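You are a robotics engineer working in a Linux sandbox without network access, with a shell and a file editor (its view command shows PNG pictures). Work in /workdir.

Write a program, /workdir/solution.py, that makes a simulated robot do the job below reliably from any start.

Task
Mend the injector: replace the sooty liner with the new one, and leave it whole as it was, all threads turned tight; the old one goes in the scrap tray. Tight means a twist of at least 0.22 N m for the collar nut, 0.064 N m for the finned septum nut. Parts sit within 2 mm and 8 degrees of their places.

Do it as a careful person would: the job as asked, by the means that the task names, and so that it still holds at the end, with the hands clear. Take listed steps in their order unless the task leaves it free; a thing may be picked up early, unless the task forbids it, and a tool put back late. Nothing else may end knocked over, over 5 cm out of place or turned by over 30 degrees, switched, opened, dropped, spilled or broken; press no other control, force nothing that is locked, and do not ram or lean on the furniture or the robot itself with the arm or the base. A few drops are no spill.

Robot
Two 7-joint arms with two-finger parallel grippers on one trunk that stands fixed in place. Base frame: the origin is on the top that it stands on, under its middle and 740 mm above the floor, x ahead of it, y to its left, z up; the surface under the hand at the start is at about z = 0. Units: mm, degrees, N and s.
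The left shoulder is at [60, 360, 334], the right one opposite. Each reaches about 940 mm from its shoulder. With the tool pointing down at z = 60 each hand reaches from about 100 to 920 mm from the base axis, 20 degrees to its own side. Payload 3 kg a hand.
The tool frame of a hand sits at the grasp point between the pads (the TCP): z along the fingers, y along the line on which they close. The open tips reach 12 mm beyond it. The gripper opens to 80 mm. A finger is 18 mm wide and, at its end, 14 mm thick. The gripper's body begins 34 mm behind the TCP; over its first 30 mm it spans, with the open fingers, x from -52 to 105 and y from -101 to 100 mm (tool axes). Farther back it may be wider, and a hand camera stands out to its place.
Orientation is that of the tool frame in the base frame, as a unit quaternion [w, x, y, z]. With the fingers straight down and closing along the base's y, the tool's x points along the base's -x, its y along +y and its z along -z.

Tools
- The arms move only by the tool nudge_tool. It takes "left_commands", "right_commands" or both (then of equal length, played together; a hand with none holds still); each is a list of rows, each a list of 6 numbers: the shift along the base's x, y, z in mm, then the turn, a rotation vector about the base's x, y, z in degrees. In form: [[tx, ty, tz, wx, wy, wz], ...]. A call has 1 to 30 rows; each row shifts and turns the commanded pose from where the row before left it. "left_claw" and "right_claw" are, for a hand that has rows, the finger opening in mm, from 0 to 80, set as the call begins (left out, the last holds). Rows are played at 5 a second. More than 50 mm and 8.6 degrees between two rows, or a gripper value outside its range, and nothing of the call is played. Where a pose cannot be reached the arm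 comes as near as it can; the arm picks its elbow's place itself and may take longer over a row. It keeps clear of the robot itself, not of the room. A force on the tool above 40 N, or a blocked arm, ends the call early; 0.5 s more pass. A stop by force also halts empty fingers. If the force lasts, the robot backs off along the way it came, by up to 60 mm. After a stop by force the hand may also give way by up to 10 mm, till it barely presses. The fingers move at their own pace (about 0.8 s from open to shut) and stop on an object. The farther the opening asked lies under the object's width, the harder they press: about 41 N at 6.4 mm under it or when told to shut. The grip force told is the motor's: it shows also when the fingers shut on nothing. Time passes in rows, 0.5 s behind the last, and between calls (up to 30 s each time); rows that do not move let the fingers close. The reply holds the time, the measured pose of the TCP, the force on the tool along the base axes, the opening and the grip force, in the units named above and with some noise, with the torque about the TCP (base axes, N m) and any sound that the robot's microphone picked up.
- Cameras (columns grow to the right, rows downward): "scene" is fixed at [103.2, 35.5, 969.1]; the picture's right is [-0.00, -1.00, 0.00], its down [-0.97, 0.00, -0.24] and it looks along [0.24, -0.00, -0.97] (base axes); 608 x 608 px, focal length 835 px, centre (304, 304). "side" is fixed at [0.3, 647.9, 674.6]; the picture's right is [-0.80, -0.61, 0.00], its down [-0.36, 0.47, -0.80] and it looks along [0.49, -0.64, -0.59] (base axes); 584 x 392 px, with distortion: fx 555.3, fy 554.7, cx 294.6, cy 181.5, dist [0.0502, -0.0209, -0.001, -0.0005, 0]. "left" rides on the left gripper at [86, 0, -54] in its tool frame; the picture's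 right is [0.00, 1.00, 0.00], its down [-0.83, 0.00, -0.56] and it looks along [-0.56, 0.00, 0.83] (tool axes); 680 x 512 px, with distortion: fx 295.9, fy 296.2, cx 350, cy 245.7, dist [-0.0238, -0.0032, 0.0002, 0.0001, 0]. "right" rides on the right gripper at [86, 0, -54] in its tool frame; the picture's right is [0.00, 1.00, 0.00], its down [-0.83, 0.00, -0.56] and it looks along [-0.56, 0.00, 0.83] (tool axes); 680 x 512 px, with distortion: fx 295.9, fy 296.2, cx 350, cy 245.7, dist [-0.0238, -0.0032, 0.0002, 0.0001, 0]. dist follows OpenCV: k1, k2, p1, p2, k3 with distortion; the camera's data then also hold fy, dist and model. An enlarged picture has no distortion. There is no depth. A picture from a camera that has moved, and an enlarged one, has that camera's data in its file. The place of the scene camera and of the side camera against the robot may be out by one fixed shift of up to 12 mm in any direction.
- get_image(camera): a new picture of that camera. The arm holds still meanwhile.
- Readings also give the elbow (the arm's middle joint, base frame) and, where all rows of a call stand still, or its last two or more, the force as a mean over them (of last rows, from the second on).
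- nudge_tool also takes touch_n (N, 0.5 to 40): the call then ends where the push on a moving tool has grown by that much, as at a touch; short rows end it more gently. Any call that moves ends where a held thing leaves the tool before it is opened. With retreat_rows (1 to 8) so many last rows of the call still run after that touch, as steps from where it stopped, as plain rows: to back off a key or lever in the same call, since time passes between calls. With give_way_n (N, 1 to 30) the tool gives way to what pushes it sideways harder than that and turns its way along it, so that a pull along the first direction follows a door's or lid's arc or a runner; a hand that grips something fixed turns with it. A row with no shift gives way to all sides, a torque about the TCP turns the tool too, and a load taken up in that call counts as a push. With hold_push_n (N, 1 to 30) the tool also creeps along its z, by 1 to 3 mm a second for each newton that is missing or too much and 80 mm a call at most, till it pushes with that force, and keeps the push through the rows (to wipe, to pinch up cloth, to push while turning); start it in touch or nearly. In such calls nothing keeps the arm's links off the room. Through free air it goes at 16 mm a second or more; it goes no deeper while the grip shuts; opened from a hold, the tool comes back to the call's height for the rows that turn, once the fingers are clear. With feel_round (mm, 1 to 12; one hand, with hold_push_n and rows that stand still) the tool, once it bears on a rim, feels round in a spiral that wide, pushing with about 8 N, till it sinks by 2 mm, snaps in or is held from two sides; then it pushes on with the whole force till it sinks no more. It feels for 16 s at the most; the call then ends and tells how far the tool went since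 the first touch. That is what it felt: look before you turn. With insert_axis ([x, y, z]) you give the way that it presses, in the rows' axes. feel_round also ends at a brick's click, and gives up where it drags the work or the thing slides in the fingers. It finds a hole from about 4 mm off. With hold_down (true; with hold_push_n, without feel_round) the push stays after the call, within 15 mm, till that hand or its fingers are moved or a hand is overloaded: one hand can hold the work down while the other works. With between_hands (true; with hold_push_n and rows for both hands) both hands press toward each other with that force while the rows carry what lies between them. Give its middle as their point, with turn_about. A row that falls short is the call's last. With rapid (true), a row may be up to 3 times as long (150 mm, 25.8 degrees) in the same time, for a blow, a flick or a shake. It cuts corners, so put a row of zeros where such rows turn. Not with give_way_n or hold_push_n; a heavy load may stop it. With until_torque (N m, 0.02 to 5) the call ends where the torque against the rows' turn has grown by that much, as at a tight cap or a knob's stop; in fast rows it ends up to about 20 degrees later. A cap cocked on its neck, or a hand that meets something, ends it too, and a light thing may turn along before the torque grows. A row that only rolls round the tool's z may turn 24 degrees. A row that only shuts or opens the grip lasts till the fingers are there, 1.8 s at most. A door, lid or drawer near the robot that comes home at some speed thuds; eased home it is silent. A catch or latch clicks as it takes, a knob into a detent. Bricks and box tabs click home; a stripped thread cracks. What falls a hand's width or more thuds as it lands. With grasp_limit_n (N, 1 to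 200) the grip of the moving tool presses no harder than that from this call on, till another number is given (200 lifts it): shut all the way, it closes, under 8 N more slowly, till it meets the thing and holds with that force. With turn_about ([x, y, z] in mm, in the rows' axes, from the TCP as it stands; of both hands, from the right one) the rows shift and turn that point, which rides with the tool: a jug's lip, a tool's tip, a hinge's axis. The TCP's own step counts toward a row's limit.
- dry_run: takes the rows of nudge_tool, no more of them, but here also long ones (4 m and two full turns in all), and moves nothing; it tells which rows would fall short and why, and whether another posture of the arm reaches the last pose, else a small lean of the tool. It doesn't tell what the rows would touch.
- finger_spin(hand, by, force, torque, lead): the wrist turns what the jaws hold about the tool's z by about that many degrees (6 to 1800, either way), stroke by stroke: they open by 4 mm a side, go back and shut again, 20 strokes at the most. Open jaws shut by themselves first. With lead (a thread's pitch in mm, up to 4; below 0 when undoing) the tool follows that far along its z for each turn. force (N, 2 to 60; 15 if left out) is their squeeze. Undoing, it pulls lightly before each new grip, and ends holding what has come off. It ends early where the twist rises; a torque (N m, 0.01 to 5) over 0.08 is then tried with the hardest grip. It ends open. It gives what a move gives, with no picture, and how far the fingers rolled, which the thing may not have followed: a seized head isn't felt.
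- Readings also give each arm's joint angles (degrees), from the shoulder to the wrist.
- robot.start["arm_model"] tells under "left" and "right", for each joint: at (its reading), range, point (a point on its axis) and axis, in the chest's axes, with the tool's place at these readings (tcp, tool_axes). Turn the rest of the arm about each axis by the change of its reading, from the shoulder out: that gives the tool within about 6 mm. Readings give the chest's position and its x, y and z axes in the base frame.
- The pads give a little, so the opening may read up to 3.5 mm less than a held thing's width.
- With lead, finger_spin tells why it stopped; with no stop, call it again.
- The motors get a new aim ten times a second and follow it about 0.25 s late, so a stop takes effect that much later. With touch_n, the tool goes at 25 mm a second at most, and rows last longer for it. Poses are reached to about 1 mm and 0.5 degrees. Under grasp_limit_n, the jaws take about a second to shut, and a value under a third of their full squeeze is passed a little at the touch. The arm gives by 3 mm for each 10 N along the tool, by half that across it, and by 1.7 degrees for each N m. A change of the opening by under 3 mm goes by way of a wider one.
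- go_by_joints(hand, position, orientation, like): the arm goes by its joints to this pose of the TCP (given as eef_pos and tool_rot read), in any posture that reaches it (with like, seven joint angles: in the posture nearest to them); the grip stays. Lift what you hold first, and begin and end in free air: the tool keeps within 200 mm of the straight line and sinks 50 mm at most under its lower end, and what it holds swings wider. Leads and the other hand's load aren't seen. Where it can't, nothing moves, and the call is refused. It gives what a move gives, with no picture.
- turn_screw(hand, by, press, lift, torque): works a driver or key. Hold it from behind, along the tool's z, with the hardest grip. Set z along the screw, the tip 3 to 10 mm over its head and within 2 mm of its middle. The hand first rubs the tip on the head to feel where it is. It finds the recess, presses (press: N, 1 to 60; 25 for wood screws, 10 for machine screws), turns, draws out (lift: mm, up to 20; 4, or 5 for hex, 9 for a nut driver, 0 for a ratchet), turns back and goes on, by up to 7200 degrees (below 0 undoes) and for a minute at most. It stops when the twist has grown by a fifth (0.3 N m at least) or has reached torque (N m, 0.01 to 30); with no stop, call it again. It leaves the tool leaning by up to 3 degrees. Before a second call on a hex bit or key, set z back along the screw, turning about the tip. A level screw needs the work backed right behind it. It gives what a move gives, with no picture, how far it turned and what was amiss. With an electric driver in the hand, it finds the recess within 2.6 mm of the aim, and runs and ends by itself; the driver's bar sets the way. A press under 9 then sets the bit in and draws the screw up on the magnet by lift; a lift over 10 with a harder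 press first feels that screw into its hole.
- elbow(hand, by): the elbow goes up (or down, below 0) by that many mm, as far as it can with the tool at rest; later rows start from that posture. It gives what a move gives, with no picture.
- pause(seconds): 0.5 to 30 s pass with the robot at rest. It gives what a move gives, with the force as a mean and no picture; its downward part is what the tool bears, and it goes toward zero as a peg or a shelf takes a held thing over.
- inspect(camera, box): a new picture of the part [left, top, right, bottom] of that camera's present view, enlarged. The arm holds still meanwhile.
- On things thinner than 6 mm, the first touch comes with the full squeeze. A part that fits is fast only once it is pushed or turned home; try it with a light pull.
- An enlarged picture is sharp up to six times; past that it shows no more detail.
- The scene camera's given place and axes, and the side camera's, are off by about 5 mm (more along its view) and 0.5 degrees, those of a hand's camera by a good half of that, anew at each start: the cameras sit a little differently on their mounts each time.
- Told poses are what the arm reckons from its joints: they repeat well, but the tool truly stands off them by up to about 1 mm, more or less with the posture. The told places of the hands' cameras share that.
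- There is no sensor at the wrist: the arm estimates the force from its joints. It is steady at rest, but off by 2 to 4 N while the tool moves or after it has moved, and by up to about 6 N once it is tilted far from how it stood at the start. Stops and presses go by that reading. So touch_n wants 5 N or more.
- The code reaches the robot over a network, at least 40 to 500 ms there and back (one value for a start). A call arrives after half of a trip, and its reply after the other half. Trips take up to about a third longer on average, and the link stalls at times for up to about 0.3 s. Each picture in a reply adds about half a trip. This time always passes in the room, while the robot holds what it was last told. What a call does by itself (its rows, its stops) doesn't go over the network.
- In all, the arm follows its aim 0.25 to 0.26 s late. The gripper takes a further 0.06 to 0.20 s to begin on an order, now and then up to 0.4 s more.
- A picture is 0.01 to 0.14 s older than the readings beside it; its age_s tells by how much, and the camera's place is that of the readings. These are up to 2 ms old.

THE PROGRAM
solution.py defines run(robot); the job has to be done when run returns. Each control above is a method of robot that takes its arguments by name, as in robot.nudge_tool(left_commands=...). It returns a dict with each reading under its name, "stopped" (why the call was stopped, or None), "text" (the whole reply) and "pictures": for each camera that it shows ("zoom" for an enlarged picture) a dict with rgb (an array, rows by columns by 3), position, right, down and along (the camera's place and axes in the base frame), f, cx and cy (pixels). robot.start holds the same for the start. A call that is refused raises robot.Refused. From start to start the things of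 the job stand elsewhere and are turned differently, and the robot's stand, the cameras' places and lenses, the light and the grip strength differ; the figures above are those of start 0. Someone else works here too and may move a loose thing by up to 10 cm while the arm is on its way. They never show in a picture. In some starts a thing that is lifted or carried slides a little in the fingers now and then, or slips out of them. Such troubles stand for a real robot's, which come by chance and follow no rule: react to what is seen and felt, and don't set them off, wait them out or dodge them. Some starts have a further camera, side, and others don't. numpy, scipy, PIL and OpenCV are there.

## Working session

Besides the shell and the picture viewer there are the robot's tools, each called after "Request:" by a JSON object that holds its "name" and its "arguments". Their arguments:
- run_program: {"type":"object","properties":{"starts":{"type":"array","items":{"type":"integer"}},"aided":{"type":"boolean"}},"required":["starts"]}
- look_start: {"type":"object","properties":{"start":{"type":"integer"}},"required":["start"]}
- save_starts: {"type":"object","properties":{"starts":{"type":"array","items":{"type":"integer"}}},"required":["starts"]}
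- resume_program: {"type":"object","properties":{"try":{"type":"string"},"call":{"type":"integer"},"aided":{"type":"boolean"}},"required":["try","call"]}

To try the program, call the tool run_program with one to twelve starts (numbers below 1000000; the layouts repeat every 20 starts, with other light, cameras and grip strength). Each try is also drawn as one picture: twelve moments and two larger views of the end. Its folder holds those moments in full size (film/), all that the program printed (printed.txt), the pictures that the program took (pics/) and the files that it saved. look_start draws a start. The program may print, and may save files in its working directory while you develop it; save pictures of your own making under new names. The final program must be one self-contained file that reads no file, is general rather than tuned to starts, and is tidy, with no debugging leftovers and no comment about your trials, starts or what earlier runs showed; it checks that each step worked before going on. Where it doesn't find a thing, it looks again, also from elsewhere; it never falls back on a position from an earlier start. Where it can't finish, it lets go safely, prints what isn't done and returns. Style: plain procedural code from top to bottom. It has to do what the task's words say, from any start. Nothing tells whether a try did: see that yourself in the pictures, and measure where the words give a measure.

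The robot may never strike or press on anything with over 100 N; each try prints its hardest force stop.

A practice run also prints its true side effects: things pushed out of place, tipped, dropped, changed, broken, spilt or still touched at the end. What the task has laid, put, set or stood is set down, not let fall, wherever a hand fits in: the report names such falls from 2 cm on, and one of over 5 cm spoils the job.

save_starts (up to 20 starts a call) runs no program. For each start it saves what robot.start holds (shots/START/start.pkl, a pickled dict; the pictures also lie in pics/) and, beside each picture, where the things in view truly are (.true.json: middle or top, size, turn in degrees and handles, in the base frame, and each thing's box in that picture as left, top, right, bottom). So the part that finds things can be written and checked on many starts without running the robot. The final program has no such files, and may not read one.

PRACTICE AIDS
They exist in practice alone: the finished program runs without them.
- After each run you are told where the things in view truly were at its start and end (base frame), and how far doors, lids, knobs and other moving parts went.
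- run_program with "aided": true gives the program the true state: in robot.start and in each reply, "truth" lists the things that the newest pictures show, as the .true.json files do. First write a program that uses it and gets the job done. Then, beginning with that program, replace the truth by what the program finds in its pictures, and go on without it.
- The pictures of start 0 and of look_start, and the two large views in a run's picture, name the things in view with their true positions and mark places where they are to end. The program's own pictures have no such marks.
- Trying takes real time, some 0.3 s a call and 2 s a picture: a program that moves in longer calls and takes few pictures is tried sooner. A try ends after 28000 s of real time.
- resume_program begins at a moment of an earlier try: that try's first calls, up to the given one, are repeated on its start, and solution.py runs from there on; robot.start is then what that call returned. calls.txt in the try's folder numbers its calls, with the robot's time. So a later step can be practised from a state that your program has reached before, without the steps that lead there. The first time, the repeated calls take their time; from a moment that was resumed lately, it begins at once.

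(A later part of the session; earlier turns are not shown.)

```bash
cd /workdir && cat src/3_find.py
```

```text
# ---------------------------------------------------------------- looking and planning

def look(point=None, half=30, camera=None):
    """A new view from a camera (the working hand's if none is named): whole, or enlarged round a point."""
    camera = camera or state["hand"]
    size, focus, centre = state["lenses"][camera]
    corner, span = np.zeros(2), size
    if point is not None:
        offset, axes = state["mounts"][camera]
        local = axes @ (attitude().inv().apply(point - position()) - offset)
        span = size * np.clip(2 * half * focus / local[2] / size[1], 1 / 6, 1)
        corner = np.clip(centre + focus * local[:2] / local[2] - span / 2, 0, size - span)
    box = [int(value) for value in np.append(corner, corner + span)]
    view = make_view(call("inspect", camera=camera, box=box)["pictures"]["zoom"])
    if camera not in state["mats"]:
        state["mats"][camera] = mat_tint(view)
    view["tint"] -= state["mats"][camera]
    if camera in state["mount errors"]:
        shift, turn = state["mount errors"][camera]
        view["position"] += attitude().apply(shift)
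        view["axes"] = Rotation.from_rotvec(attitude().apply(turn), degrees=True).apply(view["axes"])
    return view


def calibrate(place, height):
    """Find how the hand's camera truly sits, by sighting the septum nut's hole from all round."""
    yaw, rays = bearing(place), []
    for above, ahead, offsets in ((85, 25, (0, 110, -70)), (28, 0, (-70, 20, 110))):
        for offset in offsets:
            if offset == offsets[0]:
                travel(place + ahead * direction(yaw), height + above, yaw + offset)
            else:
                roll(offset - wrap(heading() - yaw))
            view = look(np.append(place, height))
            hole = find_opening(view, "nut", place, height, 20)
            if hole is not None:
                rays.append((view["position"], np.append(hole, height) - view["position"], attitude()))
    roll(wrap(yaw - heading()))
    if len(rays) < 4:
        raise RuntimeError("the septum nut doesn't show well enough")

    def misses(guess):
        gaps = [guess[:3] / 4, guess[3:6] / 0.35, [(guess[8] - height) / 0.7]]
        for origin, ray, rotation in rays:
            ray = Rotation.from_rotvec(rotation.apply(guess[3:6]), degrees=True).apply(ray / np.linalg.norm(ray))
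            gaps.append(np.cross(guess[6:] - origin - rotation.apply(guess[:3]), ray) / 0.15)
        return np.concatenate(gaps)

    guess = least_squares(misses, np.r_[np.zeros(6), place, height], loss="soft_l1", f_scale=2).x
    state["mount errors"][state["hand"]] = (guess[:3], guess[3:6])


def survey(names):
    """Find plates anywhere on the bench, from one viewpoint after another."""
    hand, missing = state["hand"], list(names)
    viewpoints = [("scene", None), ("scene", "rest"), ("side", None), (hand, (330, -130)), (hand, (330, 130))]
    for camera, vantage in viewpoints:
        if camera not in state["lenses"]:
            continue
        if vantage == "rest":
            rest("left")
            rest("right")
        elif vantage is not None:
            travel(np.array(vantage, float), 380, 0)
        view = look(camera=camera)
        for name in list(missing):
            found = find_plate(view, name, MAP_MIDDLE, 450)
            if found is not None:
                state["plates"][name] = found
                missing.remove(name)
        note_bench(view)
        if not missing:
            return
    raise RuntimeError("can't find the " + " and the ".join(missing))


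def sight(name):
    """Find a plate afresh, from where the hand is or else from farther off; whether it still lay where it was known."""
    place, view = state["plates"][name][0], look()
    note_bench(view)
    found = find_plate(view, name, place, 150)
    if found is None:
        rest(state["hand"])
        survey([name])
        return False
    state["plates"][name] = found
    return np.linalg.norm(found[0] - place) < 25


def visit(name, height, ahead=30):
    """Hover over a plate, wherever it now is. Returns its middle, or None if the held thing slipped out."""
    for _ in range(TRIES):
        place = state["plates"][name][0]
        if not travel(place + ahead * direction(bearing(place)), height, bearing(place)):
            return None
        if sight(name):
            return state["plates"][name][0]
    raise RuntimeError("can't find the " + name)


def pinpoint(name, near, height, reach=15):
    """Find an opening or the new liner's band close up; against glare, try from other sides. None if it isn't there."""
    yaw, hover = heading(), position()[2]
    for offset in (0, 40, -40):
        if offset and move(near + 30 * direction(yaw + offset), hover, pointing(yaw + offset)) == "slip":
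            return None
        view = look(np.append(near, height), reach + (35 if name == "guard" else 15))
        found = find_band(view, near, height, reach) if name == "band" else find_opening(view, name, near, height, reach)
        if found is not None:
            return found
    return None


def note_bench(view):
    """Add to the map where a view shows bare mat, and where a white sheet."""
    tints = tints_at(view, level(MAP_PLACES, 0))
    state["bare"] |= coloured(tints, "mat")
    state["white"] |= coloured(tints, "grey") & (tints[..., 2] > 0.3)


def distances(place):
    """How far each cell of the map is from a place."""
    return np.linalg.norm(MAP_PLACES - place, axis=-1)


def furniture():
    """The map's cells that hold something other than mat and the things of the job."""
    taken = ~ndimage.binary_opening(ndimage.binary_closing(state["bare"]), iterations=2)
    for place in state["first seen"]:
        taken &= distances(place) > 100
    return taken


def skyline(parked):
    """How high things may stand over each cell of the map: the leaflet leans back, boxes rise at once.
    The robot's own feet are left out, as the arm keeps clear of them by itself."""
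    taken = furniture() & (np.min([distances(foot) for foot in FEET], axis=0) > 170)
    sheet = ndimage.maximum_filter(ndimage.uniform_filter(state["white"].astype(float), 13) > 0.4, 19)
    leaning = 2 * MAP_STEP * np.cumsum(taken & sheet, axis=1)
    upright = 100 + MAP_STEP * ndimage.distance_transform_edt(taken)
    heights = ndimage.maximum_filter(np.minimum(np.where(sheet, leaning, upright) * taken, 270), (11, 5))
    injector = state["plates"]["injector"][0]
    injector_top = (NUT_TOP, LINER_TOP, NECK_TOP)[len(parked)]
    posts = [(injector, 17, injector_top), (injector, 35, GUARD_FOOT), (state["plates"]["stand"][0], 12, STAND_LINER_TOP)]
    posts += [(place, PARTS[name][0] / 2, PARTS[name][1]) for name, (place, _) in parked.items()]
    for place, radius, top in posts:
        heights = np.maximum(heights, top * (distances(place) < radius + 22))
    return heights


def headroom(pose, heights):
    """How far the hand's body stays above what stands on the bench."""
    points = pose[0] + pose[1].apply(HAND_BODY)
    cells = np.clip(np.rint((points[:, :2] - MAP_PLACES[0, 0]) / MAP_STEP), 0, len(heights) - 1).astype(int)
    return np.min(points[:, 2] - heights[cells[:, 1], cells[:, 0]])


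def beyond_plate(offsets, name, angle):
    """How far points, given from a plate's middle, lie outside its outline."""
    length, width = PLATES[name][:2]
    return np.maximum(abs(offsets @ direction(angle)) - length / 2, abs(offsets @ direction(angle + 90)) - width / 2)


def parking_spots(name, parked, margin):
    """Bare places for the guard or the head, each with a heading that leaves the hand that margin; the best first."""
    injector, stand, tray = (state["plates"][plate][0] for plate in ("injector", "stand", "tray"))
    share = np.clip((MAP_PLACES - stand) @ (injector - stand) / np.sum((injector - stand) ** 2), 0, 1)
    gaps = [MAP_STEP * ndimage.distance_transform_edt(~furniture()) - 42,
            distances(stand + share[..., None] * (injector - stand)) - 65,
            distances(FEET[2]) - 150, distances(SHOULDERS["right"]) - 290, distances(SHOULDERS["left"]) - 230]
    gaps += [beyond_plate(MAP_PLACES - place, plate, angle) - 42 for plate, (place, angle) in state["plates"].items()]
    gaps += [distances(place) - 90 for place, _ in parked.values()]
    gap = np.min(gaps, axis=0)
    cost = distances(injector) - 4 * np.minimum(gap, 20)
    for place, wanted, weight in ((tray, 180, 2), (SHOULDERS["right"], 380, 1), (SHOULDERS["left"], 330, 1), (FEET[2], 220, 2)):
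        cost += weight * np.maximum(wanted - distances(place), 0)
    free = gap[::2, ::2] > 0
    heights, (_, top, depth, _) = skyline(parked), PARTS[name]
    for place in MAP_PLACES[::2, ::2][free][np.argsort(cost[::2, ::2][free])]:
        for yaw in bearing(place) + np.array([0, -25, 25, -50, 50, 75]):
            if headroom((np.append(place, top - depth), pointing(yaw, 0)), heights) > margin:
                yield place, yaw
                break
```

```bash
cd /workdir && cat src/4_job.py
```

```text
# ---------------------------------------------------------------- handling the parts

def take(place, height, yaw, width, force):
    """Come down round a thing and grip it; whether the fingers hold it."""
    opening = min(width + 20, 80)
    travel(place, position()[2], yaw, claw=opening)
    if lower(place, [height + 6, height + 2, height], yaw) is None:
        grip(force)
        if holding(width):
            return True
    release(opening)
    return False


def lift(height, width):
    """Lift the held thing straight up; whether it is still held."""
    return rise(height, 15) != "slip" and holding(width)


def choose_spot(name):
    """A bare place within reach on which to stand the guard or the head, and the hand's heading there.
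    The guard has to leave room for the head."""
    _, top, depth, _ = PARTS[name]
    for margin in (10, 2):
        refused = []
        for place, yaw in parking_spots(name, state["parked"], margin):
            if len(refused) < 15 and all(np.linalg.norm(place - other) > 30 for other in refused):
                room_left = name == "head" or next(parking_spots("head", {name: (place, yaw)}, margin), None) is not None
                nearer = place - 15 * direction(bearing(place))
                poses = [(np.append(nearer, NUT_TOP + 76), pointing(yaw)), (np.append(place, top - depth), pointing(yaw))]
                if room_left and in_reach(poses):
                    return place, yaw
                refused.append(place)
    raise RuntimeError("no free spot for the " + name)


def park(name, place, yaw):
    """Stand the held guard or head on the bench; False if it slipped out on the way."""
    width, top, depth, _ = PARTS[name]
    if not travel(place, position()[2], yaw) or move(place, top - depth + 35, pointing(yaw), pace=20) == "slip":
        return False
    if lower(place, [top - depth - 6], yaw) == "slip" or not holding(width):
        return False
    release(min(width + 25, 80))
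    state["parked"][name] = (position()[:2], yaw)
    rise(top + 60)
    return True


def find_parked(name):
    """The axis of the guard or the head where it stands on the bench."""
    near, yaw = state["parked"][name]
    top = PARTS[name][1]
    travel(near + 20 * direction(yaw), 165, yaw, claw=80)
    for offset in (0, 110, -70):
        if offset:
            roll(offset - wrap(heading() - yaw))
        view = look()
        if name == "guard":
            place = find_opening(view, "guard", near, top, 130)
        else:
            place = find_patch(view, coloured(view["tint"], "green"), near, top - 5, 130, (350, 1500))
        if place is not None:
            travel(place + 20 * direction(yaw), top + 65, yaw)
            place = pinpoint("guard" if name == "guard" else "nut", place, top)
        if place is not None:
            state["parked"][name] = (place, yaw)
            return place
    raise RuntimeError("can't find the " + name + " standing on the bench")


def fetch(name, hover):
    """Pick the guard or the head up from the bench; whether it is held."""
    width, top, depth, force = PARTS[name]
    place = find_parked(name)
    return take(place, top - depth, state["parked"][name][1], width, force) and lift(hover, width)


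def enter(place, yaw, entry, depth):
    """Lower the held part past the height where it meets its mate, pecking round if it lands on the rim."""
    pecks = [(0, 0)] + [(radius, angle) for radius in (1.1, 2.2) for angle in (0, 180, 90, 270, 45, 225, 135, 315)]
    for radius, angle in pecks:
        heights = [entry + 7, entry + 3, entry - depth] if radius == 0 else [position()[2] - 1, entry - depth]
        outcome = lower(place + radius * direction(yaw + angle), heights, yaw)
        if outcome != "touch":
            return outcome is None
        if rise(position()[2] + 4) == "slip":
            return False
    return False


def press_down(height, force, pace=4):
    """Push straight down until the force is felt, at most to the height; whether it was felt."""
    return play(split(np.array([0, 0, height - position()[2], 0, 0, 0]), pace), touch_n=force) == "touch"


def find_nut(hover=NUT_TOP + 60):
    """The injector's axis, from the hole in the septum nut; None if the nut isn't up there."""
    middle = visit("injector", hover, ahead=45 if hover > 200 else 30)
    return None if middle is None else pinpoint("nut", middle, NUT_TOP)


def feel_nut(axis, yaw):
    """Lower the open hand over the head until its palm rests on the septum nut; the hand's height there."""
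    travel(axis, NUT_TOP + 22, yaw, claw=48)
    if lower(axis, [NUT_TOP - 18, NUT_TOP - 25, NUT_TOP - 39], yaw) != "touch" or position()[2] > NUT_TOP - 25:
        raise RuntimeError("the head isn't where it should be")
    return position()[2]


def face(yaw, offset):
    """Roll the hand to a heading counted from yaw, by the way that the wrist has room for."""
    roll(offset - 45 - wrap(heading() - yaw - 45))


def stroke(yaw, begin, end, force, width, push=0.0):
    """Grip a nut at one heading, counted from yaw, and turn it to another. The fingers slide on it where it resists
    with more than their friction, so the grip's force sets the twist."""
    face(yaw, begin)
    grip(force)
    if not holding(width):
        release(48)
        raise RuntimeError("the fingers miss the nut")
    roll(end - begin, [[0, 0, -push, 0, 0, 0]] if push else [], may_jam=True)
    release(42)
    if push:
        play([[0, 0, push, 0, 0, 0]])


def spun_tight(yaw, angle, force, torque, pitch):
    """Let the wrist run a nut down by that angle at the most; whether its twist rose to the torque."""
    face(yaw, 20)
    reply = call("finger_spin", hand=state["hand"], by=angle, force=force, torque=torque, lead=pitch)
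    return "rose to the torque" in reply["text"]


def leave_head(yaw):
    face(yaw, 0)
    rise(NUT_TOP + 25)


# ---------------------------------------------------------------- the steps of the job

def get_ready():
    survey(PLATES)
    afar = state["plates"]["injector"][0]
    rest("left")
    rise(max(position()[2], 340), 45)
    axis = find_nut(NUT_TOP + 85)
    if axis is None:
        raise RuntimeError("can't find the septum nut")
    calibrate(axis, NUT_TOP)
    if np.linalg.norm(axis - afar) < 35:
        for layer in ("bare", "white"):
            state[layer] = np.roll(state[layer], np.rint((axis - afar) / MAP_STEP).astype(int), axis=(1, 0))
        for name in ("stand", "tray"):
            place, angle = state["plates"][name]
            state["plates"][name] = (place + axis - afar, angle)
    state["first seen"] = [afar] + [place for place, _ in state["plates"].values()]


def take_guard_off():
    width, _, depth, force = PARTS["guard"]
    for _ in range(TRIES):
        axis = find_nut()
        if axis is None:
            continue
        if not guard_shows(look(), axis):
            state["parked"]["guard"] = (position()[:2], bearing(axis))
            find_parked("guard")
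            return
        state["guard yaw"] = bearing(axis) - state["plates"]["injector"][1]
        spot = choose_spot("guard")
        if take(axis, GUARD_TOP - depth, bearing(axis), width, force) and lift(NUT_TOP + 76, width) and park("guard", *spot):
            return
        release(80)
    raise RuntimeError("the guard doesn't come off")


def take_head_off():
    width, _, depth, force = PARTS["head"]
    strokes = 6
    for _ in range(TRIES + 1):
        axis = find_nut()
        if axis is None:
            raise RuntimeError("can't find the head on the injector")
        yaw = bearing(axis)
        if strokes:
            state.setdefault("seated height", feel_nut(axis, yaw))
            rise(position()[2] + 1.6)
            stroke(yaw, -70, -30, 45, COLLAR_WIDTH)
            for _ in range(strokes):
                stroke(yaw, -72, 166, 16, COLLAR_WIDTH)
            leave_head(yaw)
            strokes = 0
            continue
        state["head yaw"] = (yaw, state["plates"]["injector"][1])
        spot = choose_spot("head")
        if take(axis, NUT_TOP - depth, yaw, width, force):
            if play([[0, 0, 2, 0, 0, 0]] * 4, touch_n=7) == "touch":
                strokes = 3
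            elif lift(NUT_TOP + 38, width) and park("head", *spot):
                return
        release(60)
    raise RuntimeError("the head doesn't come off")


def wrist_room(pose):
    """How far the wrist is from its shoulder; the arm can't fold up beyond a point."""
    return np.linalg.norm(pose[0] - pose[1].apply([0, 0, WRIST]) - np.append(SHOULDERS[state["hand"]], SHOULDER_HEIGHT))


def laying_moves(tray, angle):
    """Poses that set the held liner's end on the tray's floor and let it swing down between the fingers."""
    heights, options = skyline(state["parked"]), []
    for askew in (0, 20, -20, 40, -40, 180, 160, -160):
        yaw = bearing(tray) + wrap(angle - bearing(tray), 180) + askew
        yaw = bearing(tray) + 30 + wrap(yaw - bearing(tray) - 30)
        if not -115 < yaw - bearing(tray) < 175:
            continue
        end = np.append(tray - 36 * direction(yaw), TRAY_FLOOR + 2)
        for first_tilt, last_tilt in ((30, 5), (30, 30), (40, 40)):
            leans, tilts = np.radians(np.linspace(first_tilt, 66, 9)), np.linspace(first_tilt, last_tilt, 9)
            poses = [(end + (LINER_LENGTH - 1) * np.append(np.sin(lean) * direction(yaw), np.cos(lean)), pointing(yaw, tilt))
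                     for lean, tilt in zip(leans, tilts)]
            poses = [(poses[0][0] + [0, 0, above], poses[0][1]) for above in (110, 16)] + poses
            room = min(min(headroom(pose, heights) - 10, wrist_room(pose) - 315, 0) for pose in poses)
            options.append((room, poses))
    for _, poses in sorted(options, key=lambda option: -option[0])[:8]:
        if in_reach(poses):
            return poses
    raise RuntimeError("the hand can't reach into the tray")


def lay_in_tray():
    """Lay the held liner down in the tray; False if it slipped out before."""
    state["tilt"] = 30
    arrived = visit("tray", position()[2], ahead=40) is not None
    state["tilt"] = 0
    if not arrived:
        return False
    poses = laying_moves(*state["plates"]["tray"])
    for point, rotation in poses[:2]:
        if move(point[:2], point[2], rotation, pace=25) == "slip":
            return False
    play([row for step in steps_through(poses[2:]) for row in split(step, 5)], grasp_limit_n=4, touch_n=15)
    release(18)
    rise(position()[2] + 20)
    move(poses[0][0][:2], poses[0][0][2], poses[0][1])
    return True


def in_tray():
    tray, angle = state["plates"]["tray"]
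    contrast, place, _ = find_rod(look(), tray, 50, TRAY_FLOOR + 3)
    return contrast > 0.18 and beyond_plate(place - tray, "tray", angle) < -5


def scrap_old_liner():
    for _ in range(TRIES):
        middle = visit("injector", NUT_TOP + 35)
        view = look(np.append(middle, LINER_TOP))
        axis = find_patch(view, coloured(view["tint"], "orange"), middle, LINER_TOP - 1, 15, (15, 90))
        if axis is None:
            raise RuntimeError("can't find the sooty liner")
        if take(axis, LINER_TOP - 1, bearing(axis), LINER_WIDTH, 14) and lift(NECK_TOP + 105, LINER_WIDTH) and lay_in_tray():
            if not in_tray():
                raise RuntimeError("the sooty liner doesn't show in the tray")
            return
        release(30)
    raise RuntimeError("the sooty liner doesn't come out")


def choose_approach(stand, hover):
    """A heading and a tilt at which the hand gets to the liner in its stand; upright where that can be."""
    heights = skyline(state["parked"])
    for tilt in (0, -12, 15, -22, 28):
        for yaw in bearing(stand) + np.array([0, 25, -25, 50, -50, -75]):
            poses = [(np.append(stand + 8 * direction(angle), height), pointing(yaw, tilt))
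                     for height in (hover + 8, STAND_LINER_TOP - 3) for angle in (0, 90, 180)]
            if headroom(poses[-1], heights) > 2 and in_reach(poses):
                return yaw, tilt
    raise RuntimeError("the hand can't reach the new liner")


def fetch_new_liner():
    """Draw the new liner out of its stand; whether it is held."""
    hover, injector = STAND_LINER_TOP + 45, state["plates"]["injector"][0]
    for _ in range(TRIES):
        stand = state["plates"]["stand"][0]
        travel(injector + 0.4 * (stand - injector), NUT_TOP + 25, bearing(stand), claw=26)
        yaw, state["tilt"] = choose_approach(stand, hover)
        move(stand, hover, pointing(yaw))
        if sight("stand"):
            break
    axis = pinpoint("band", state["plates"]["stand"][0], STAND_LINER_TOP, 20)
    if axis is None:
        raise RuntimeError("can't find the new liner in its stand")
    if not (take(axis, STAND_LINER_TOP - 1, yaw, LINER_WIDTH, 16) and lift(hover + 5, LINER_WIDTH)):
        return False
    return move((axis + injector) / 2, NECK_TOP + 105, pointing(bearing(injector)), pace=20) != "slip"


def liner_in_hand():
    """How far behind, to the left of and below the hand the held liner's end hangs; None if that can't be seen."""
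    view = look(position() - [0, 0, 35], 48)
    tip = hanging_tip(view)
    red, blue = view["tint"][..., 0], view["tint"][..., 1]
    rows, columns = np.nonzero(ndimage.binary_opening((blue - red > 0.8) & (red < 0), iterations=3))
    middle = abs(columns - to_pixels(view, position())[0]) < 40
    if tip is None or middle.sum() < 200:
        return None
    band = np.append(to_plane(view, np.array([columns[middle].mean(), rows[middle].mean()]), 0), 0)
    eye, band = pointing(heading(), 0).inv().apply([view["position"] - position(), band - position()])
    band_slope, tip_slope = (band[2] - eye[2]) / (eye[0] - band[0]), (tip[1] - eye[2]) / eye[0]
    depth = eye[2] + band_slope * (eye[0] - np.pi / 8 * LINER_WIDTH) + LINER_LENGTH - BAND_DEPTH
    return np.array([(tip[1] - depth) / tip_slope, tip[0], depth])


def put_liner_in():
    """Lower the held liner into the injector's bore and let it go there."""
    middle = visit("injector", NECK_TOP + 105)
    if middle is None:
        return
    tip = None
    for yaw in bearing(middle) + np.array([0, -40, 40, -80, 80]):
        if yaw != bearing(middle) and not travel(middle + 30 * direction(yaw), NECK_TOP + 105, yaw):
            return
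        tip = liner_in_hand()
        if tip is not None:
            break
    if tip is None:
        tip = np.array([0, 0, LINER_LENGTH - 1])
    axis = pinpoint("bore", middle, NECK_TOP)
    if not holding(LINER_WIDTH):
        return
    if axis is None:
        raise RuntimeError("can't find the injector's bore")
    place = axis - pointing(yaw, 0).apply(tip)[:2]
    if travel(place, position()[2], yaw) and enter(place, yaw, NECK_TOP + tip[2], 8):
        lower(axis, [LINER_TOP - LINER_LENGTH + tip[2] - 4], yaw, 7)
    elif holding(LINER_WIDTH):
        raise RuntimeError("the new liner doesn't go into the bore")


def fit_new_liner():
    for _ in range(TRIES):
        if fetch_new_liner():
            put_liner_in()
        release(24)
        state["tilt"] = 0
        middle = visit("injector", NUT_TOP + 35)
        if find_band(look(np.append(middle, LINER_TOP)), middle, LINER_TOP, 8) is not None:
            return
    raise RuntimeError("the new liner isn't in the injector")


def put_head_on():
    """Lower the held head over the liner onto the neck and let it go there."""
    depth = PARTS["head"][2]
    middle = visit("injector", NUT_TOP + 50)
    axis = None if middle is None else pinpoint("band", middle, LINER_TOP)
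    if not holding(PARTS["head"][0]):
        return
    if axis is None:
        raise RuntimeError("can't find the liner in the injector")
    yaw, plate_angle = state["head yaw"]
    turned = wrap(state["plates"]["injector"][1] - plate_angle, 180)
    yaw += turned if abs(turned) > 2 else 0
    if travel(axis, position()[2], yaw) and enter(axis, yaw, NUT_TOP - depth + 20, 13):
        press_down(NUT_TOP - depth - 4, 7)
    elif holding(PARTS["head"][0]):
        raise RuntimeError("the head doesn't go onto the neck")


def fit_head():
    for _ in range(TRIES):
        if fetch("head", NUT_TOP + 50):
            put_head_on()
        release(55)
        axis = find_nut()
        if axis is not None:
            break
    else:
        raise RuntimeError("the head isn't on the injector")
    del state["parked"]["head"]
    state["axis"] = axis
    seat_keys(axis, bearing(axis))


def seat_keys(axis, yaw):
    """Turn the head until its keys sit in the neck's slots and bear on their ends, then back to the slots' middle."""
    for _ in range(TRIES):
        proud = feel_nut(axis, yaw) - state["seated height"]
        rise(NUT_TOP - PARTS["head"][2] + proud)
        sweep = 200 if proud > 1.5 else 30
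        face(yaw, sweep - 50 if proud > 1.5 else 20)
        grip(12)
        roll(-sweep, [[0, 0, -2, 0, 0, 0]] if proud > 1.5 else [])
        roll(KEY_PLAY)
        release(48)
        if proud <= 1.5:
            return
        leave_head(yaw)
    raise RuntimeError("the head's keys don't find their slots")


def tighten_collar():
    """Start the collar on its thread with light strokes, run it down to its seat, and give it a last firm twist."""
    axis, yaw, level_height = state["axis"], bearing(state["axis"]), state["seated height"] + 2.6
    for pushes in ((1, 1, 0, 0), (1.5,), (1.5,), ()):
        lower(axis, [level_height + 6, level_height + 0.5], yaw)
        for push in pushes:
            stroke(yaw, 160, -70, 12, COLLAR_WIDTH, push)
        if spun_tight(yaw, 540, 26, 1.25 * COLLAR_TWIST, 1.3):
            stroke(yaw, 20, -5, 30, COLLAR_WIDTH)
            return
        face(yaw, 0)
    leave_head(yaw)
    raise RuntimeError("the collar nut doesn't get tight")


def tighten_septum_nut():
    width, _, depth, _ = PARTS["head"]
    yaw = bearing(state["axis"])
    rise(NUT_TOP - depth)
    tight = spun_tight(yaw, 720, 8, 1.25 * SEPTUM_TWIST, 1.0)
    stroke(yaw, 20, -10, 13, width)
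    leave_head(yaw)
    if not tight:
        raise RuntimeError("the septum nut doesn't get tight")


def put_guard_on():
    """Lower the held guard over the head, push it home and let it go."""
    width, top, depth, _ = PARTS["guard"]
    axis = find_nut(NUT_TOP + 85)
    if not holding(width):
        return
    if axis is None:
        raise RuntimeError("can't find the septum nut")
    yaw = bearing(axis) + wrap(state["guard yaw"] + state["plates"]["injector"][1] - bearing(axis), 180)
    if travel(axis, position()[2], yaw) and enter(axis, yaw, NUT_TOP + top - depth, 10):
        press_down(GUARD_TOP - depth - 6, 14)
    elif holding(width):
        raise RuntimeError("the guard doesn't go over the head")


def fit_guard():
    for _ in range(TRIES):
        if fetch("guard", NUT_TOP + 85):
            put_guard_on()
        release(80)
        axis = find_nut()
        if axis is not None and guard_shows(look(), axis):
            break
    else:
        raise RuntimeError("the guard isn't on the injector")
    del state["parked"]["guard"]
    yaw = bearing(axis)
    travel(axis, NUT_TOP + 22, yaw, claw=38)
    lower(axis, [GUARD_TOP + FINGERTIP + 3], yaw)
    press_down(GUARD_TOP + FINGERTIP - 8, 16, pace=1.5)
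    if abs(position()[2] - FINGERTIP - GUARD_TOP) > 2:
        raise RuntimeError("the guard doesn't snap home")


def let_go():
    """Set down whatever the hand holds, gently and where it is, and open the hand."""
    if reading("gripper_force") > 1.5 and reading("opening") > 2:
        press_down(FINGERTIP + 5, 6)
    release(min(reading("opening") + 15, 80))


def begin(robot):
    state.clear()
    state.update({"robot": robot, "reading": robot.start, "lenses": {}, "mounts": {}, "mount errors": {}, "mats": {},
                  "plates": {}, "parked": {}, "tilt": 0,
                  "bare": np.zeros(MAP_PLACES.shape[:2], bool), "white": np.zeros(MAP_PLACES.shape[:2], bool)})
    for camera, picture in robot.start["pictures"].items():
        state["lenses"][camera] = (np.array(picture["rgb"].shape[1::-1]), picture["f"], np.array([picture["cx"], picture["cy"]]))
    for hand in ("left", "right"):
        state["hand"], picture = hand, robot.start["pictures"][hand]
        into_tool = attitude().inv()
        state["mounts"][hand] = (into_tool.apply(np.array(picture["position"]) - position()),
                                 into_tool.apply([picture["right"], picture["down"], picture["along"]]))


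def job():
    return [("find the things", get_ready), ("take the guard off", take_guard_off), ("take the head off", take_head_off),
            ("scrap the sooty liner", scrap_old_liner), ("fit the new liner", fit_new_liner), ("fit the head", fit_head),
            ("tighten the collar nut", tighten_collar), ("tighten the septum nut", tighten_septum_nut),
            ("fit the guard", fit_guard)]


def run(robot):
    begin(robot)
    steps = job()
    try:
        while steps:
            steps[0][1]()
            steps.pop(0)
    except (RuntimeError, robot.Refused) as trouble:
        print("Stopped: %s. Not done: %s." % (trouble, ", ".join(name for name, _ in steps)))
        let_go()
    else:
        print("The injector is mended.")
    rise(260)
```

```bash
cd /workdir; cat dev/b.sh dev/r.py dev/lg.sh dev/x4.py dev/x2.py dev/vz.py dev/pic.py; ls dev runs | head -150
```

```text
#!/bin/sh
# b.sh [extra files]: traced build;  b.sh final: the plain program
cd /workdir
if [ "$1" = final ]; then cat src/*.py > solution.py; else cat src/*.py "$@" dev/trace.py > solution.py; fi
python3 -m py_compile solution.py && python3 -m pyflakes solution.py 2>/dev/null | head
#!/usr/bin/env python3
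# r.py RUN CALL STEP [extra.py]: build a traced program that resumes RUN after CALL with its saved state.
# STEP = python list expression of functions to run, or a step name to go on from
import sys,pickle,base64,os,zlib,glob
run,n,step=sys.argv[1],int(sys.argv[2]),sys.argv[3]
f=f'/workdir/runs/{run}/states.pkl'
b=pickle.load(open(f,'rb'))[n] if os.path.exists(f) else pickle.dumps({'hand':'right'})
src=''.join(open(f).read() for f in sorted(glob.glob('/workdir/src/*.py')))+''.join('\n'+open(f).read() for f in sys.argv[4:])
src+=f'''
import pickle,base64,zlib
_N0={n}
def begin(robot):
    state.clear(); state.update(pickle.loads(zlib.decompress(base64.b64decode({base64.b64encode(zlib.compress(b))!r}))))
    for k in ('bare','white'):
        if k in state: state[k]=np.unpackbits(state[k])[:181*181].reshape(181,181).astype(bool)
    state.update(robot=robot,reading=robot.start); state.setdefault('tilt',0)
    if 'right_eef_pos' not in robot.start: state['reading']=robot.pause(seconds=0.5)
_job=job
def job():
    step={step!r}
    if step.startswith('['): return [(str(i),f) for i,f in enumerate(eval(step))]
    J=_job(); return J[[f for _,f in J].index(globals()[step]):]
'''+open('/workdir/dev/trace.py').read()
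open('/workdir/solution.py','w').write(src); compile(src,'s','exec'); print('resume',run,n)
#!/bin/sh
# lg.sh run from_pattern [to_pattern]: compact log
sed -n "/$2/,/${3:-ZZZZ}/p" /workdir/runs/$1/log.txt | sed -e 's/ j=\[[^]]*\]//' -e 's/STOP:row \([0-9]*\) (right hand): the force on the tool changed.*/TOUCH row \1/' -e "s/'grasp_limit_n'/g/; s/'touch_n'/t/; s/'claw'/c/; s/, /,/g; s/ r \[/ [/" | cut -c1-${W:-190}

import random
def truth(name):
    for cam in ('right','scene','side'):
        if cam not in state['lenses']: continue
        r=state['robot'].get_image(camera=cam); _N[0]+=1
        for t in r['truth']:
            if t['name']==name and 'centre' in t: return t
def drop_towards(place,height,name,low):
    u=random.uniform(0.15,1.5); p=position()
    goal=p[:2]+min(u,1)*(place-p[:2])
    if u<1:
        rows=split(np.r_[goal-p[:2],0,0,0,0],35); play(rows[:-1] or [STILL]); play(rows[-1:]+[rows[-1]],claw=reading('opening')+8)
    else:
        move(goal,p[2]-(u-1)*2*(p[2]-low)); release(reading('opening')+6)
    h=[l for l in state['reading']['text'].split('\n') if 'heard' in l]
    r=call('pause',seconds=3); h+=[l for l in r['text'].split('\n') if 'heard' in l]
    release(80); rise(300); look()
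    t=truth(name); print(name,'u=%.2f'%u,np.round(goal).tolist(),h,t and {k:t[k] for k in t if k in('centre','size','yaw')})
    if not t: return None
    c=np.array(t['centre'],float); y=bearing(c[:2])
    try:
        if np.linalg.norm(c[:2]-SHOULDERS['right'])>270 and c[2]>-20:
            travel(c[:2]+40*direction(y),190,y); look(); look(c,60)
            if name=='heat guard':
                for o in (100,-80): roll(o-wrap(heading()-y)); look(c,60)
                roll(wrap(y-heading()))
    except RuntimeError as e: print(e)
    return c[:2]
def x4():
    random.seed(int(state['reading']['left_eef_pos'][0]*100+position()[1]*10))
    axis=find_nut(); spot=choose_spot('guard')
    take(axis,104,bearing(axis),50,25); lift(207,50)
    c=drop_towards(spot[0],207,'heat guard',100)
    if c is None or np.linalg.norm(c-axis)<30: take_guard_off()
    else: state['parked']['guard']=(c,0)
    global park,lay_in_tray
    def park(name,place,yaw):
        c=drop_towards(place,169,'finned septum nut',80); state['parked']['head']=(c if c is not None else place,0); return True
    take_head_off()
    def lay_in_tray():
        drop_towards(state['plates']['tray'][0],189,'sooty liner',120); return True
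    try: scrap_old_liner()
    except RuntimeError: pass
    fetch_new_liner(); state['tilt']=0
    drop_towards(state['plates']['injector'][0]+[0,30],189,'liner',185)
    rest('right'); look(camera='scene')
def job(): return [('ready',get_ready),('x',x4)]
def spin(**k):
    r=call('finger_spin',hand='right',**k); print(k,[l for l in r['text'].split('\n') if l.startswith(('fingers','stopped','heard'))]); return r
def yaws(tag):
    r=call('inspect',camera='scene',box=[0,0,608,608]) if 0 else state['robot'].get_image(camera='right')
    T={t['name']:t for t in r['truth']}
    print(tag,[(n[:6],T[n].get('yaw')) for n in('injector base','injector head','collar nut','finned septum nut') if n in T])
def st(a,f):
    grip(f); g=reading('gripper_force'); roll(a); h=[l for l in state['reading']['text'].split('\n') if 'heard' in l]; release(44); roll(-a); yaws('%d %.1fN %s'%(a,g,h))
def x2():
    roll(wrap(82-heading())); yaws('start')
    for f in (16,20,24,24,28): st(-30,f)
    rise(126)
    for f in (5,7,9,12): st(30,f)
    st(60,14)
    spin(by=200,force=8,torque=0.08,lead=1.0); release(44); roll(wrap(82-heading())); yaws('spin')
    for f in (7,9,12,16,20,26,34): st(-30,f)
import pickle,json,glob,numpy as np,cv2
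def shots(s):
    st=pickle.load(open(f'/workdir/shots/{s}/start.pkl','rb')); T={}
    for g in sorted(glob.glob(f'/workdir/shots/{s}/**/*.true.json',recursive=True)):
        A=json.load(open(g)); A=A['things'] if isinstance(A,dict) else A
        for a in A:
            if a['name'] not in T or 'centre' in a: T[a['name']]=a
    return st,T
def xy(T,n): t=T[n]; return np.array(t.get('centre',t.get('top')),float)[:2]
def logs(d):
    L=pickle.load(open(d+'/log.pkl','rb'))
    for e in L: e['pic']['rgb']=cv2.imdecode(e['pic']['png'],1)[:,:,::-1].copy()
    return L
def grid(ims,cols,w=None,out='/workdir/pics/a.png'):
    w=w or ims[0].shape[1]; h=int(w*ims[0].shape[0]/ims[0].shape[1]); o=[]
    for m in ims:
        m=np.clip(m,0,255).astype(np.uint8)
        if m.ndim==2: m=np.dstack([m]*3)
        o.append(cv2.resize(m,(w,h),interpolation=cv2.INTER_AREA))
    while len(o)%cols: o.append(o[0]*0)
    cv2.imwrite(out,np.vstack([np.hstack(o[i:i+cols]) for i in range(0,len(o),cols)])[:,:,::-1])
def load_src(g):
    exec(''.join(open(f).read() for f in sorted(glob.glob('/workdir/src/*.py'))),g)
def view_of(g,e):
    """rebuild the view that look() gave for a log entry"""
    st=g['state']; st['hand']=e['hand']; st['reading']=e['reading']
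    v=g['make_view'](e['pic']); cam=e['camera']
    v['tint']-=e['mats'][cam] if cam in e['mats'] else g['mat_tint'](v)
    if cam in e['err']:
        sh,tu=e['err'][cam]; A=g['attitude']()
        v['position']+=A.apply(sh); v['axes']=g['Rotation'].from_rotvec(A.apply(tu),degrees=True).apply(v['axes'])
    return v
import sys; sys.path.insert(0,'/workdir/dev')
from vz import *
# pic.py cols width run:idx,idx ...
ims=[]
for a in sys.argv[3:]:
    d,ix=a.split(':'); L=logs('/workdir/runs/'+d)
    for i in ix.split(','):
        m=L[int(i)]['pic']['rgb'].copy(); m=cv2.resize(m,(680,512)); cv2.putText(m,d+':'+i,(5,20),0,.7,(255,255,0),2); ims.append(m)
grid(ims,int(sys.argv[1]),int(sys.argv[2]))
dev:
b.sh
e1.py
e2.py
e3.py
e4.py
e5.py
e6.py
e7.py
e8.py
lg.sh
lib.py
mk.sh
pic.py
r.py
s1.py
s2.py
sheet.py
t1.py
t2.py
t3.py
t4.py
t5.py
trace.py
ty.py
vz.py
x1.py
x2.py
x3.py
x4.py

runs:
002_start6
003_start0
004_start0
005_start0
006_start0
007_start0
008_start0
009_start0
010_start0
011_start1
011_start11
011_start16
011_start3
011_start5
011_start8
012_start102
012_start104
012_start106
012_start107
012_start109
012_start110
012_start112
012_start113
012_start114
012_start116
012_start117
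012_start119
013_start0
013_start1
013_start5
013_start8
014_start0
014_start1
014_start5
014_start8
015_start8
016_start8
017_start11
017_start113
017_start119
017_start12
017_start13
017_start16
017_start2
017_start3
017_start4
017_start6
017_start7
017_start9
018_start16
019_start201
019_start204
019_start206
019_start210
019_start211
019_start212
019_start213
019_start214
019_start215
019_start216
019_start217
019_start218
020_start216
021_start300
021_start301
021_start302
021_start303
021_start304
021_start305
021_start307
021_start308
021_start309
021_start312
021_start314
021_start319
```

```bash
cd /workdir && cat dev/trace.py && dev/b.sh && wc -l solution.py
```

```text
# ================= development trace (not part of the program)
import pickle as _pk, time as _tm, traceback as _tb
_f=open('log.txt','w'); _P=[]; _S={}; _N=[globals().get('_N0',0)]; _D=[0]
def _w(*a): _f.write(' '*_D[0]+' '.join(map(str,a))+'\n'); _f.flush()
def _s(x):
    if isinstance(x,dict): return 'view' if 'tint' in x else '{..}'
    if isinstance(x,np.ndarray): return str(np.round(x,2).tolist()) if x.size<7 else 'arr'
    if isinstance(x,(tuple,list)): return '('+','.join(_s(y) for y in x[:4])+')'
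    if isinstance(x,(float,np.floating)): return '%.2f'%x
    if isinstance(x,Rotation): return 'R'
    return str(x)
_call=call
def call(control,**kw):
    _S[_N[0]]=_pk.dumps({k:(np.packbits(v) if k in('bare','white') else v) for k,v in state.items() if k not in('robot','reading')})
    r=_call(control,**kw); _N[0]+=1; h=state['hand']
    if control=='inspect':
        p=r['pictures']['zoom']; q={k:v for k,v in p.items() if k!='rgb'}; q['png']=cv2.imencode('.png',p['rgb'][:,:,::-1])[1]
        _P.append(dict(n=_N[0],camera=kw['camera'],pic=q,reading={k:v for k,v in state['reading'].items() if k.startswith(h)},truth=r.get('truth'),hand=h,mats=dict(state['mats']),err=dict(state['mount errors'])))
        _w('#%d pic%d %s %s'%(_N[0],len(_P)-1,kw['camera'],kw['box']))
    elif control=='dry_run': _w('#%d dry'%_N[0],r['text'][:150])
    else:
        ex=[l for l in r['text'].split('\n') if not l.startswith(('t:','left_','right_','chest','head pan')) and 'joints allow' not in l and 'stops so far' not in l and l!=r['stopped']]
        rows=np.array(kw.get(h+'_commands',[[0]*6]))
        o={k.replace(h+'_',''):(round(v,1) if isinstance(v,float) else v) for k,v in kw.items() if 'commands' not in k}
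        _w('#%d t=%s %s %s%s -> p=%s y=%.1f j=%s F=%s Tz=%s o=%s g=%s %s %s'%(_N[0],r.get('t'),h[0],np.round(rows.sum(0)[[0,1,2,5]],1).tolist(),o or '',reading('eef_pos'),heading(),np.round(reading('joint angles')).astype(int).tolist(),reading('wrist_force'),reading('ft_torque')[2],reading('opening'),reading('gripper_force'),('STOP:'+r['stopped'][11:90]) if r['stopped'] else '',ex or ''))
    return r
def _wrap(name):
    fn=globals()[name]
    def g(*a,**k):
        big=name not in _SMALL
        if big: _w('>',name,*[_s(x) for x in a]); _D[0]+=1
        try: r=fn(*a,**k)
        except Exception as e:
            if big: _D[0]-=1
            _w('!',name,repr(e)); raise
        if big: _D[0]-=1
        if r is not None or not big: _w('<',name,*([] if big else [_s(x) for x in a]),'=',_s(r))
        if name=='calibrate': _w('CAL',_s(state['mount errors'][state['hand']]))
        return r
    globals()[name]=g
_SMALL='find_plate find_opening find_band find_patch guard_shows hanging_tip find_rod'.split()
for _n in _SMALL+'get_ready calibrate survey take_guard_off take_head_off scrap_old_liner fit_new_liner fit_head tighten_collar tighten_septum_nut fit_guard take park fetch enter feel_nut stroke lay_in_tray in_tray liner_in_hand fetch_new_liner put_liner_in put_head_on put_guard_on let_go choose_spot choose_approach seat_keys spun_tight'.split()+globals().get('_MORE',[]):
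    if _n in globals(): _wrap(_n)
_run=run
def run(robot):
    try: _run(robot)
    except Exception: _w(_tb.format_exc()); print(_tb.format_exc()[-600:])
    finally: _pk.dump(_P,open('log.pkl','wb')); _pk.dump(_S,open('states.pkl','wb'))
1141 solution.py
```

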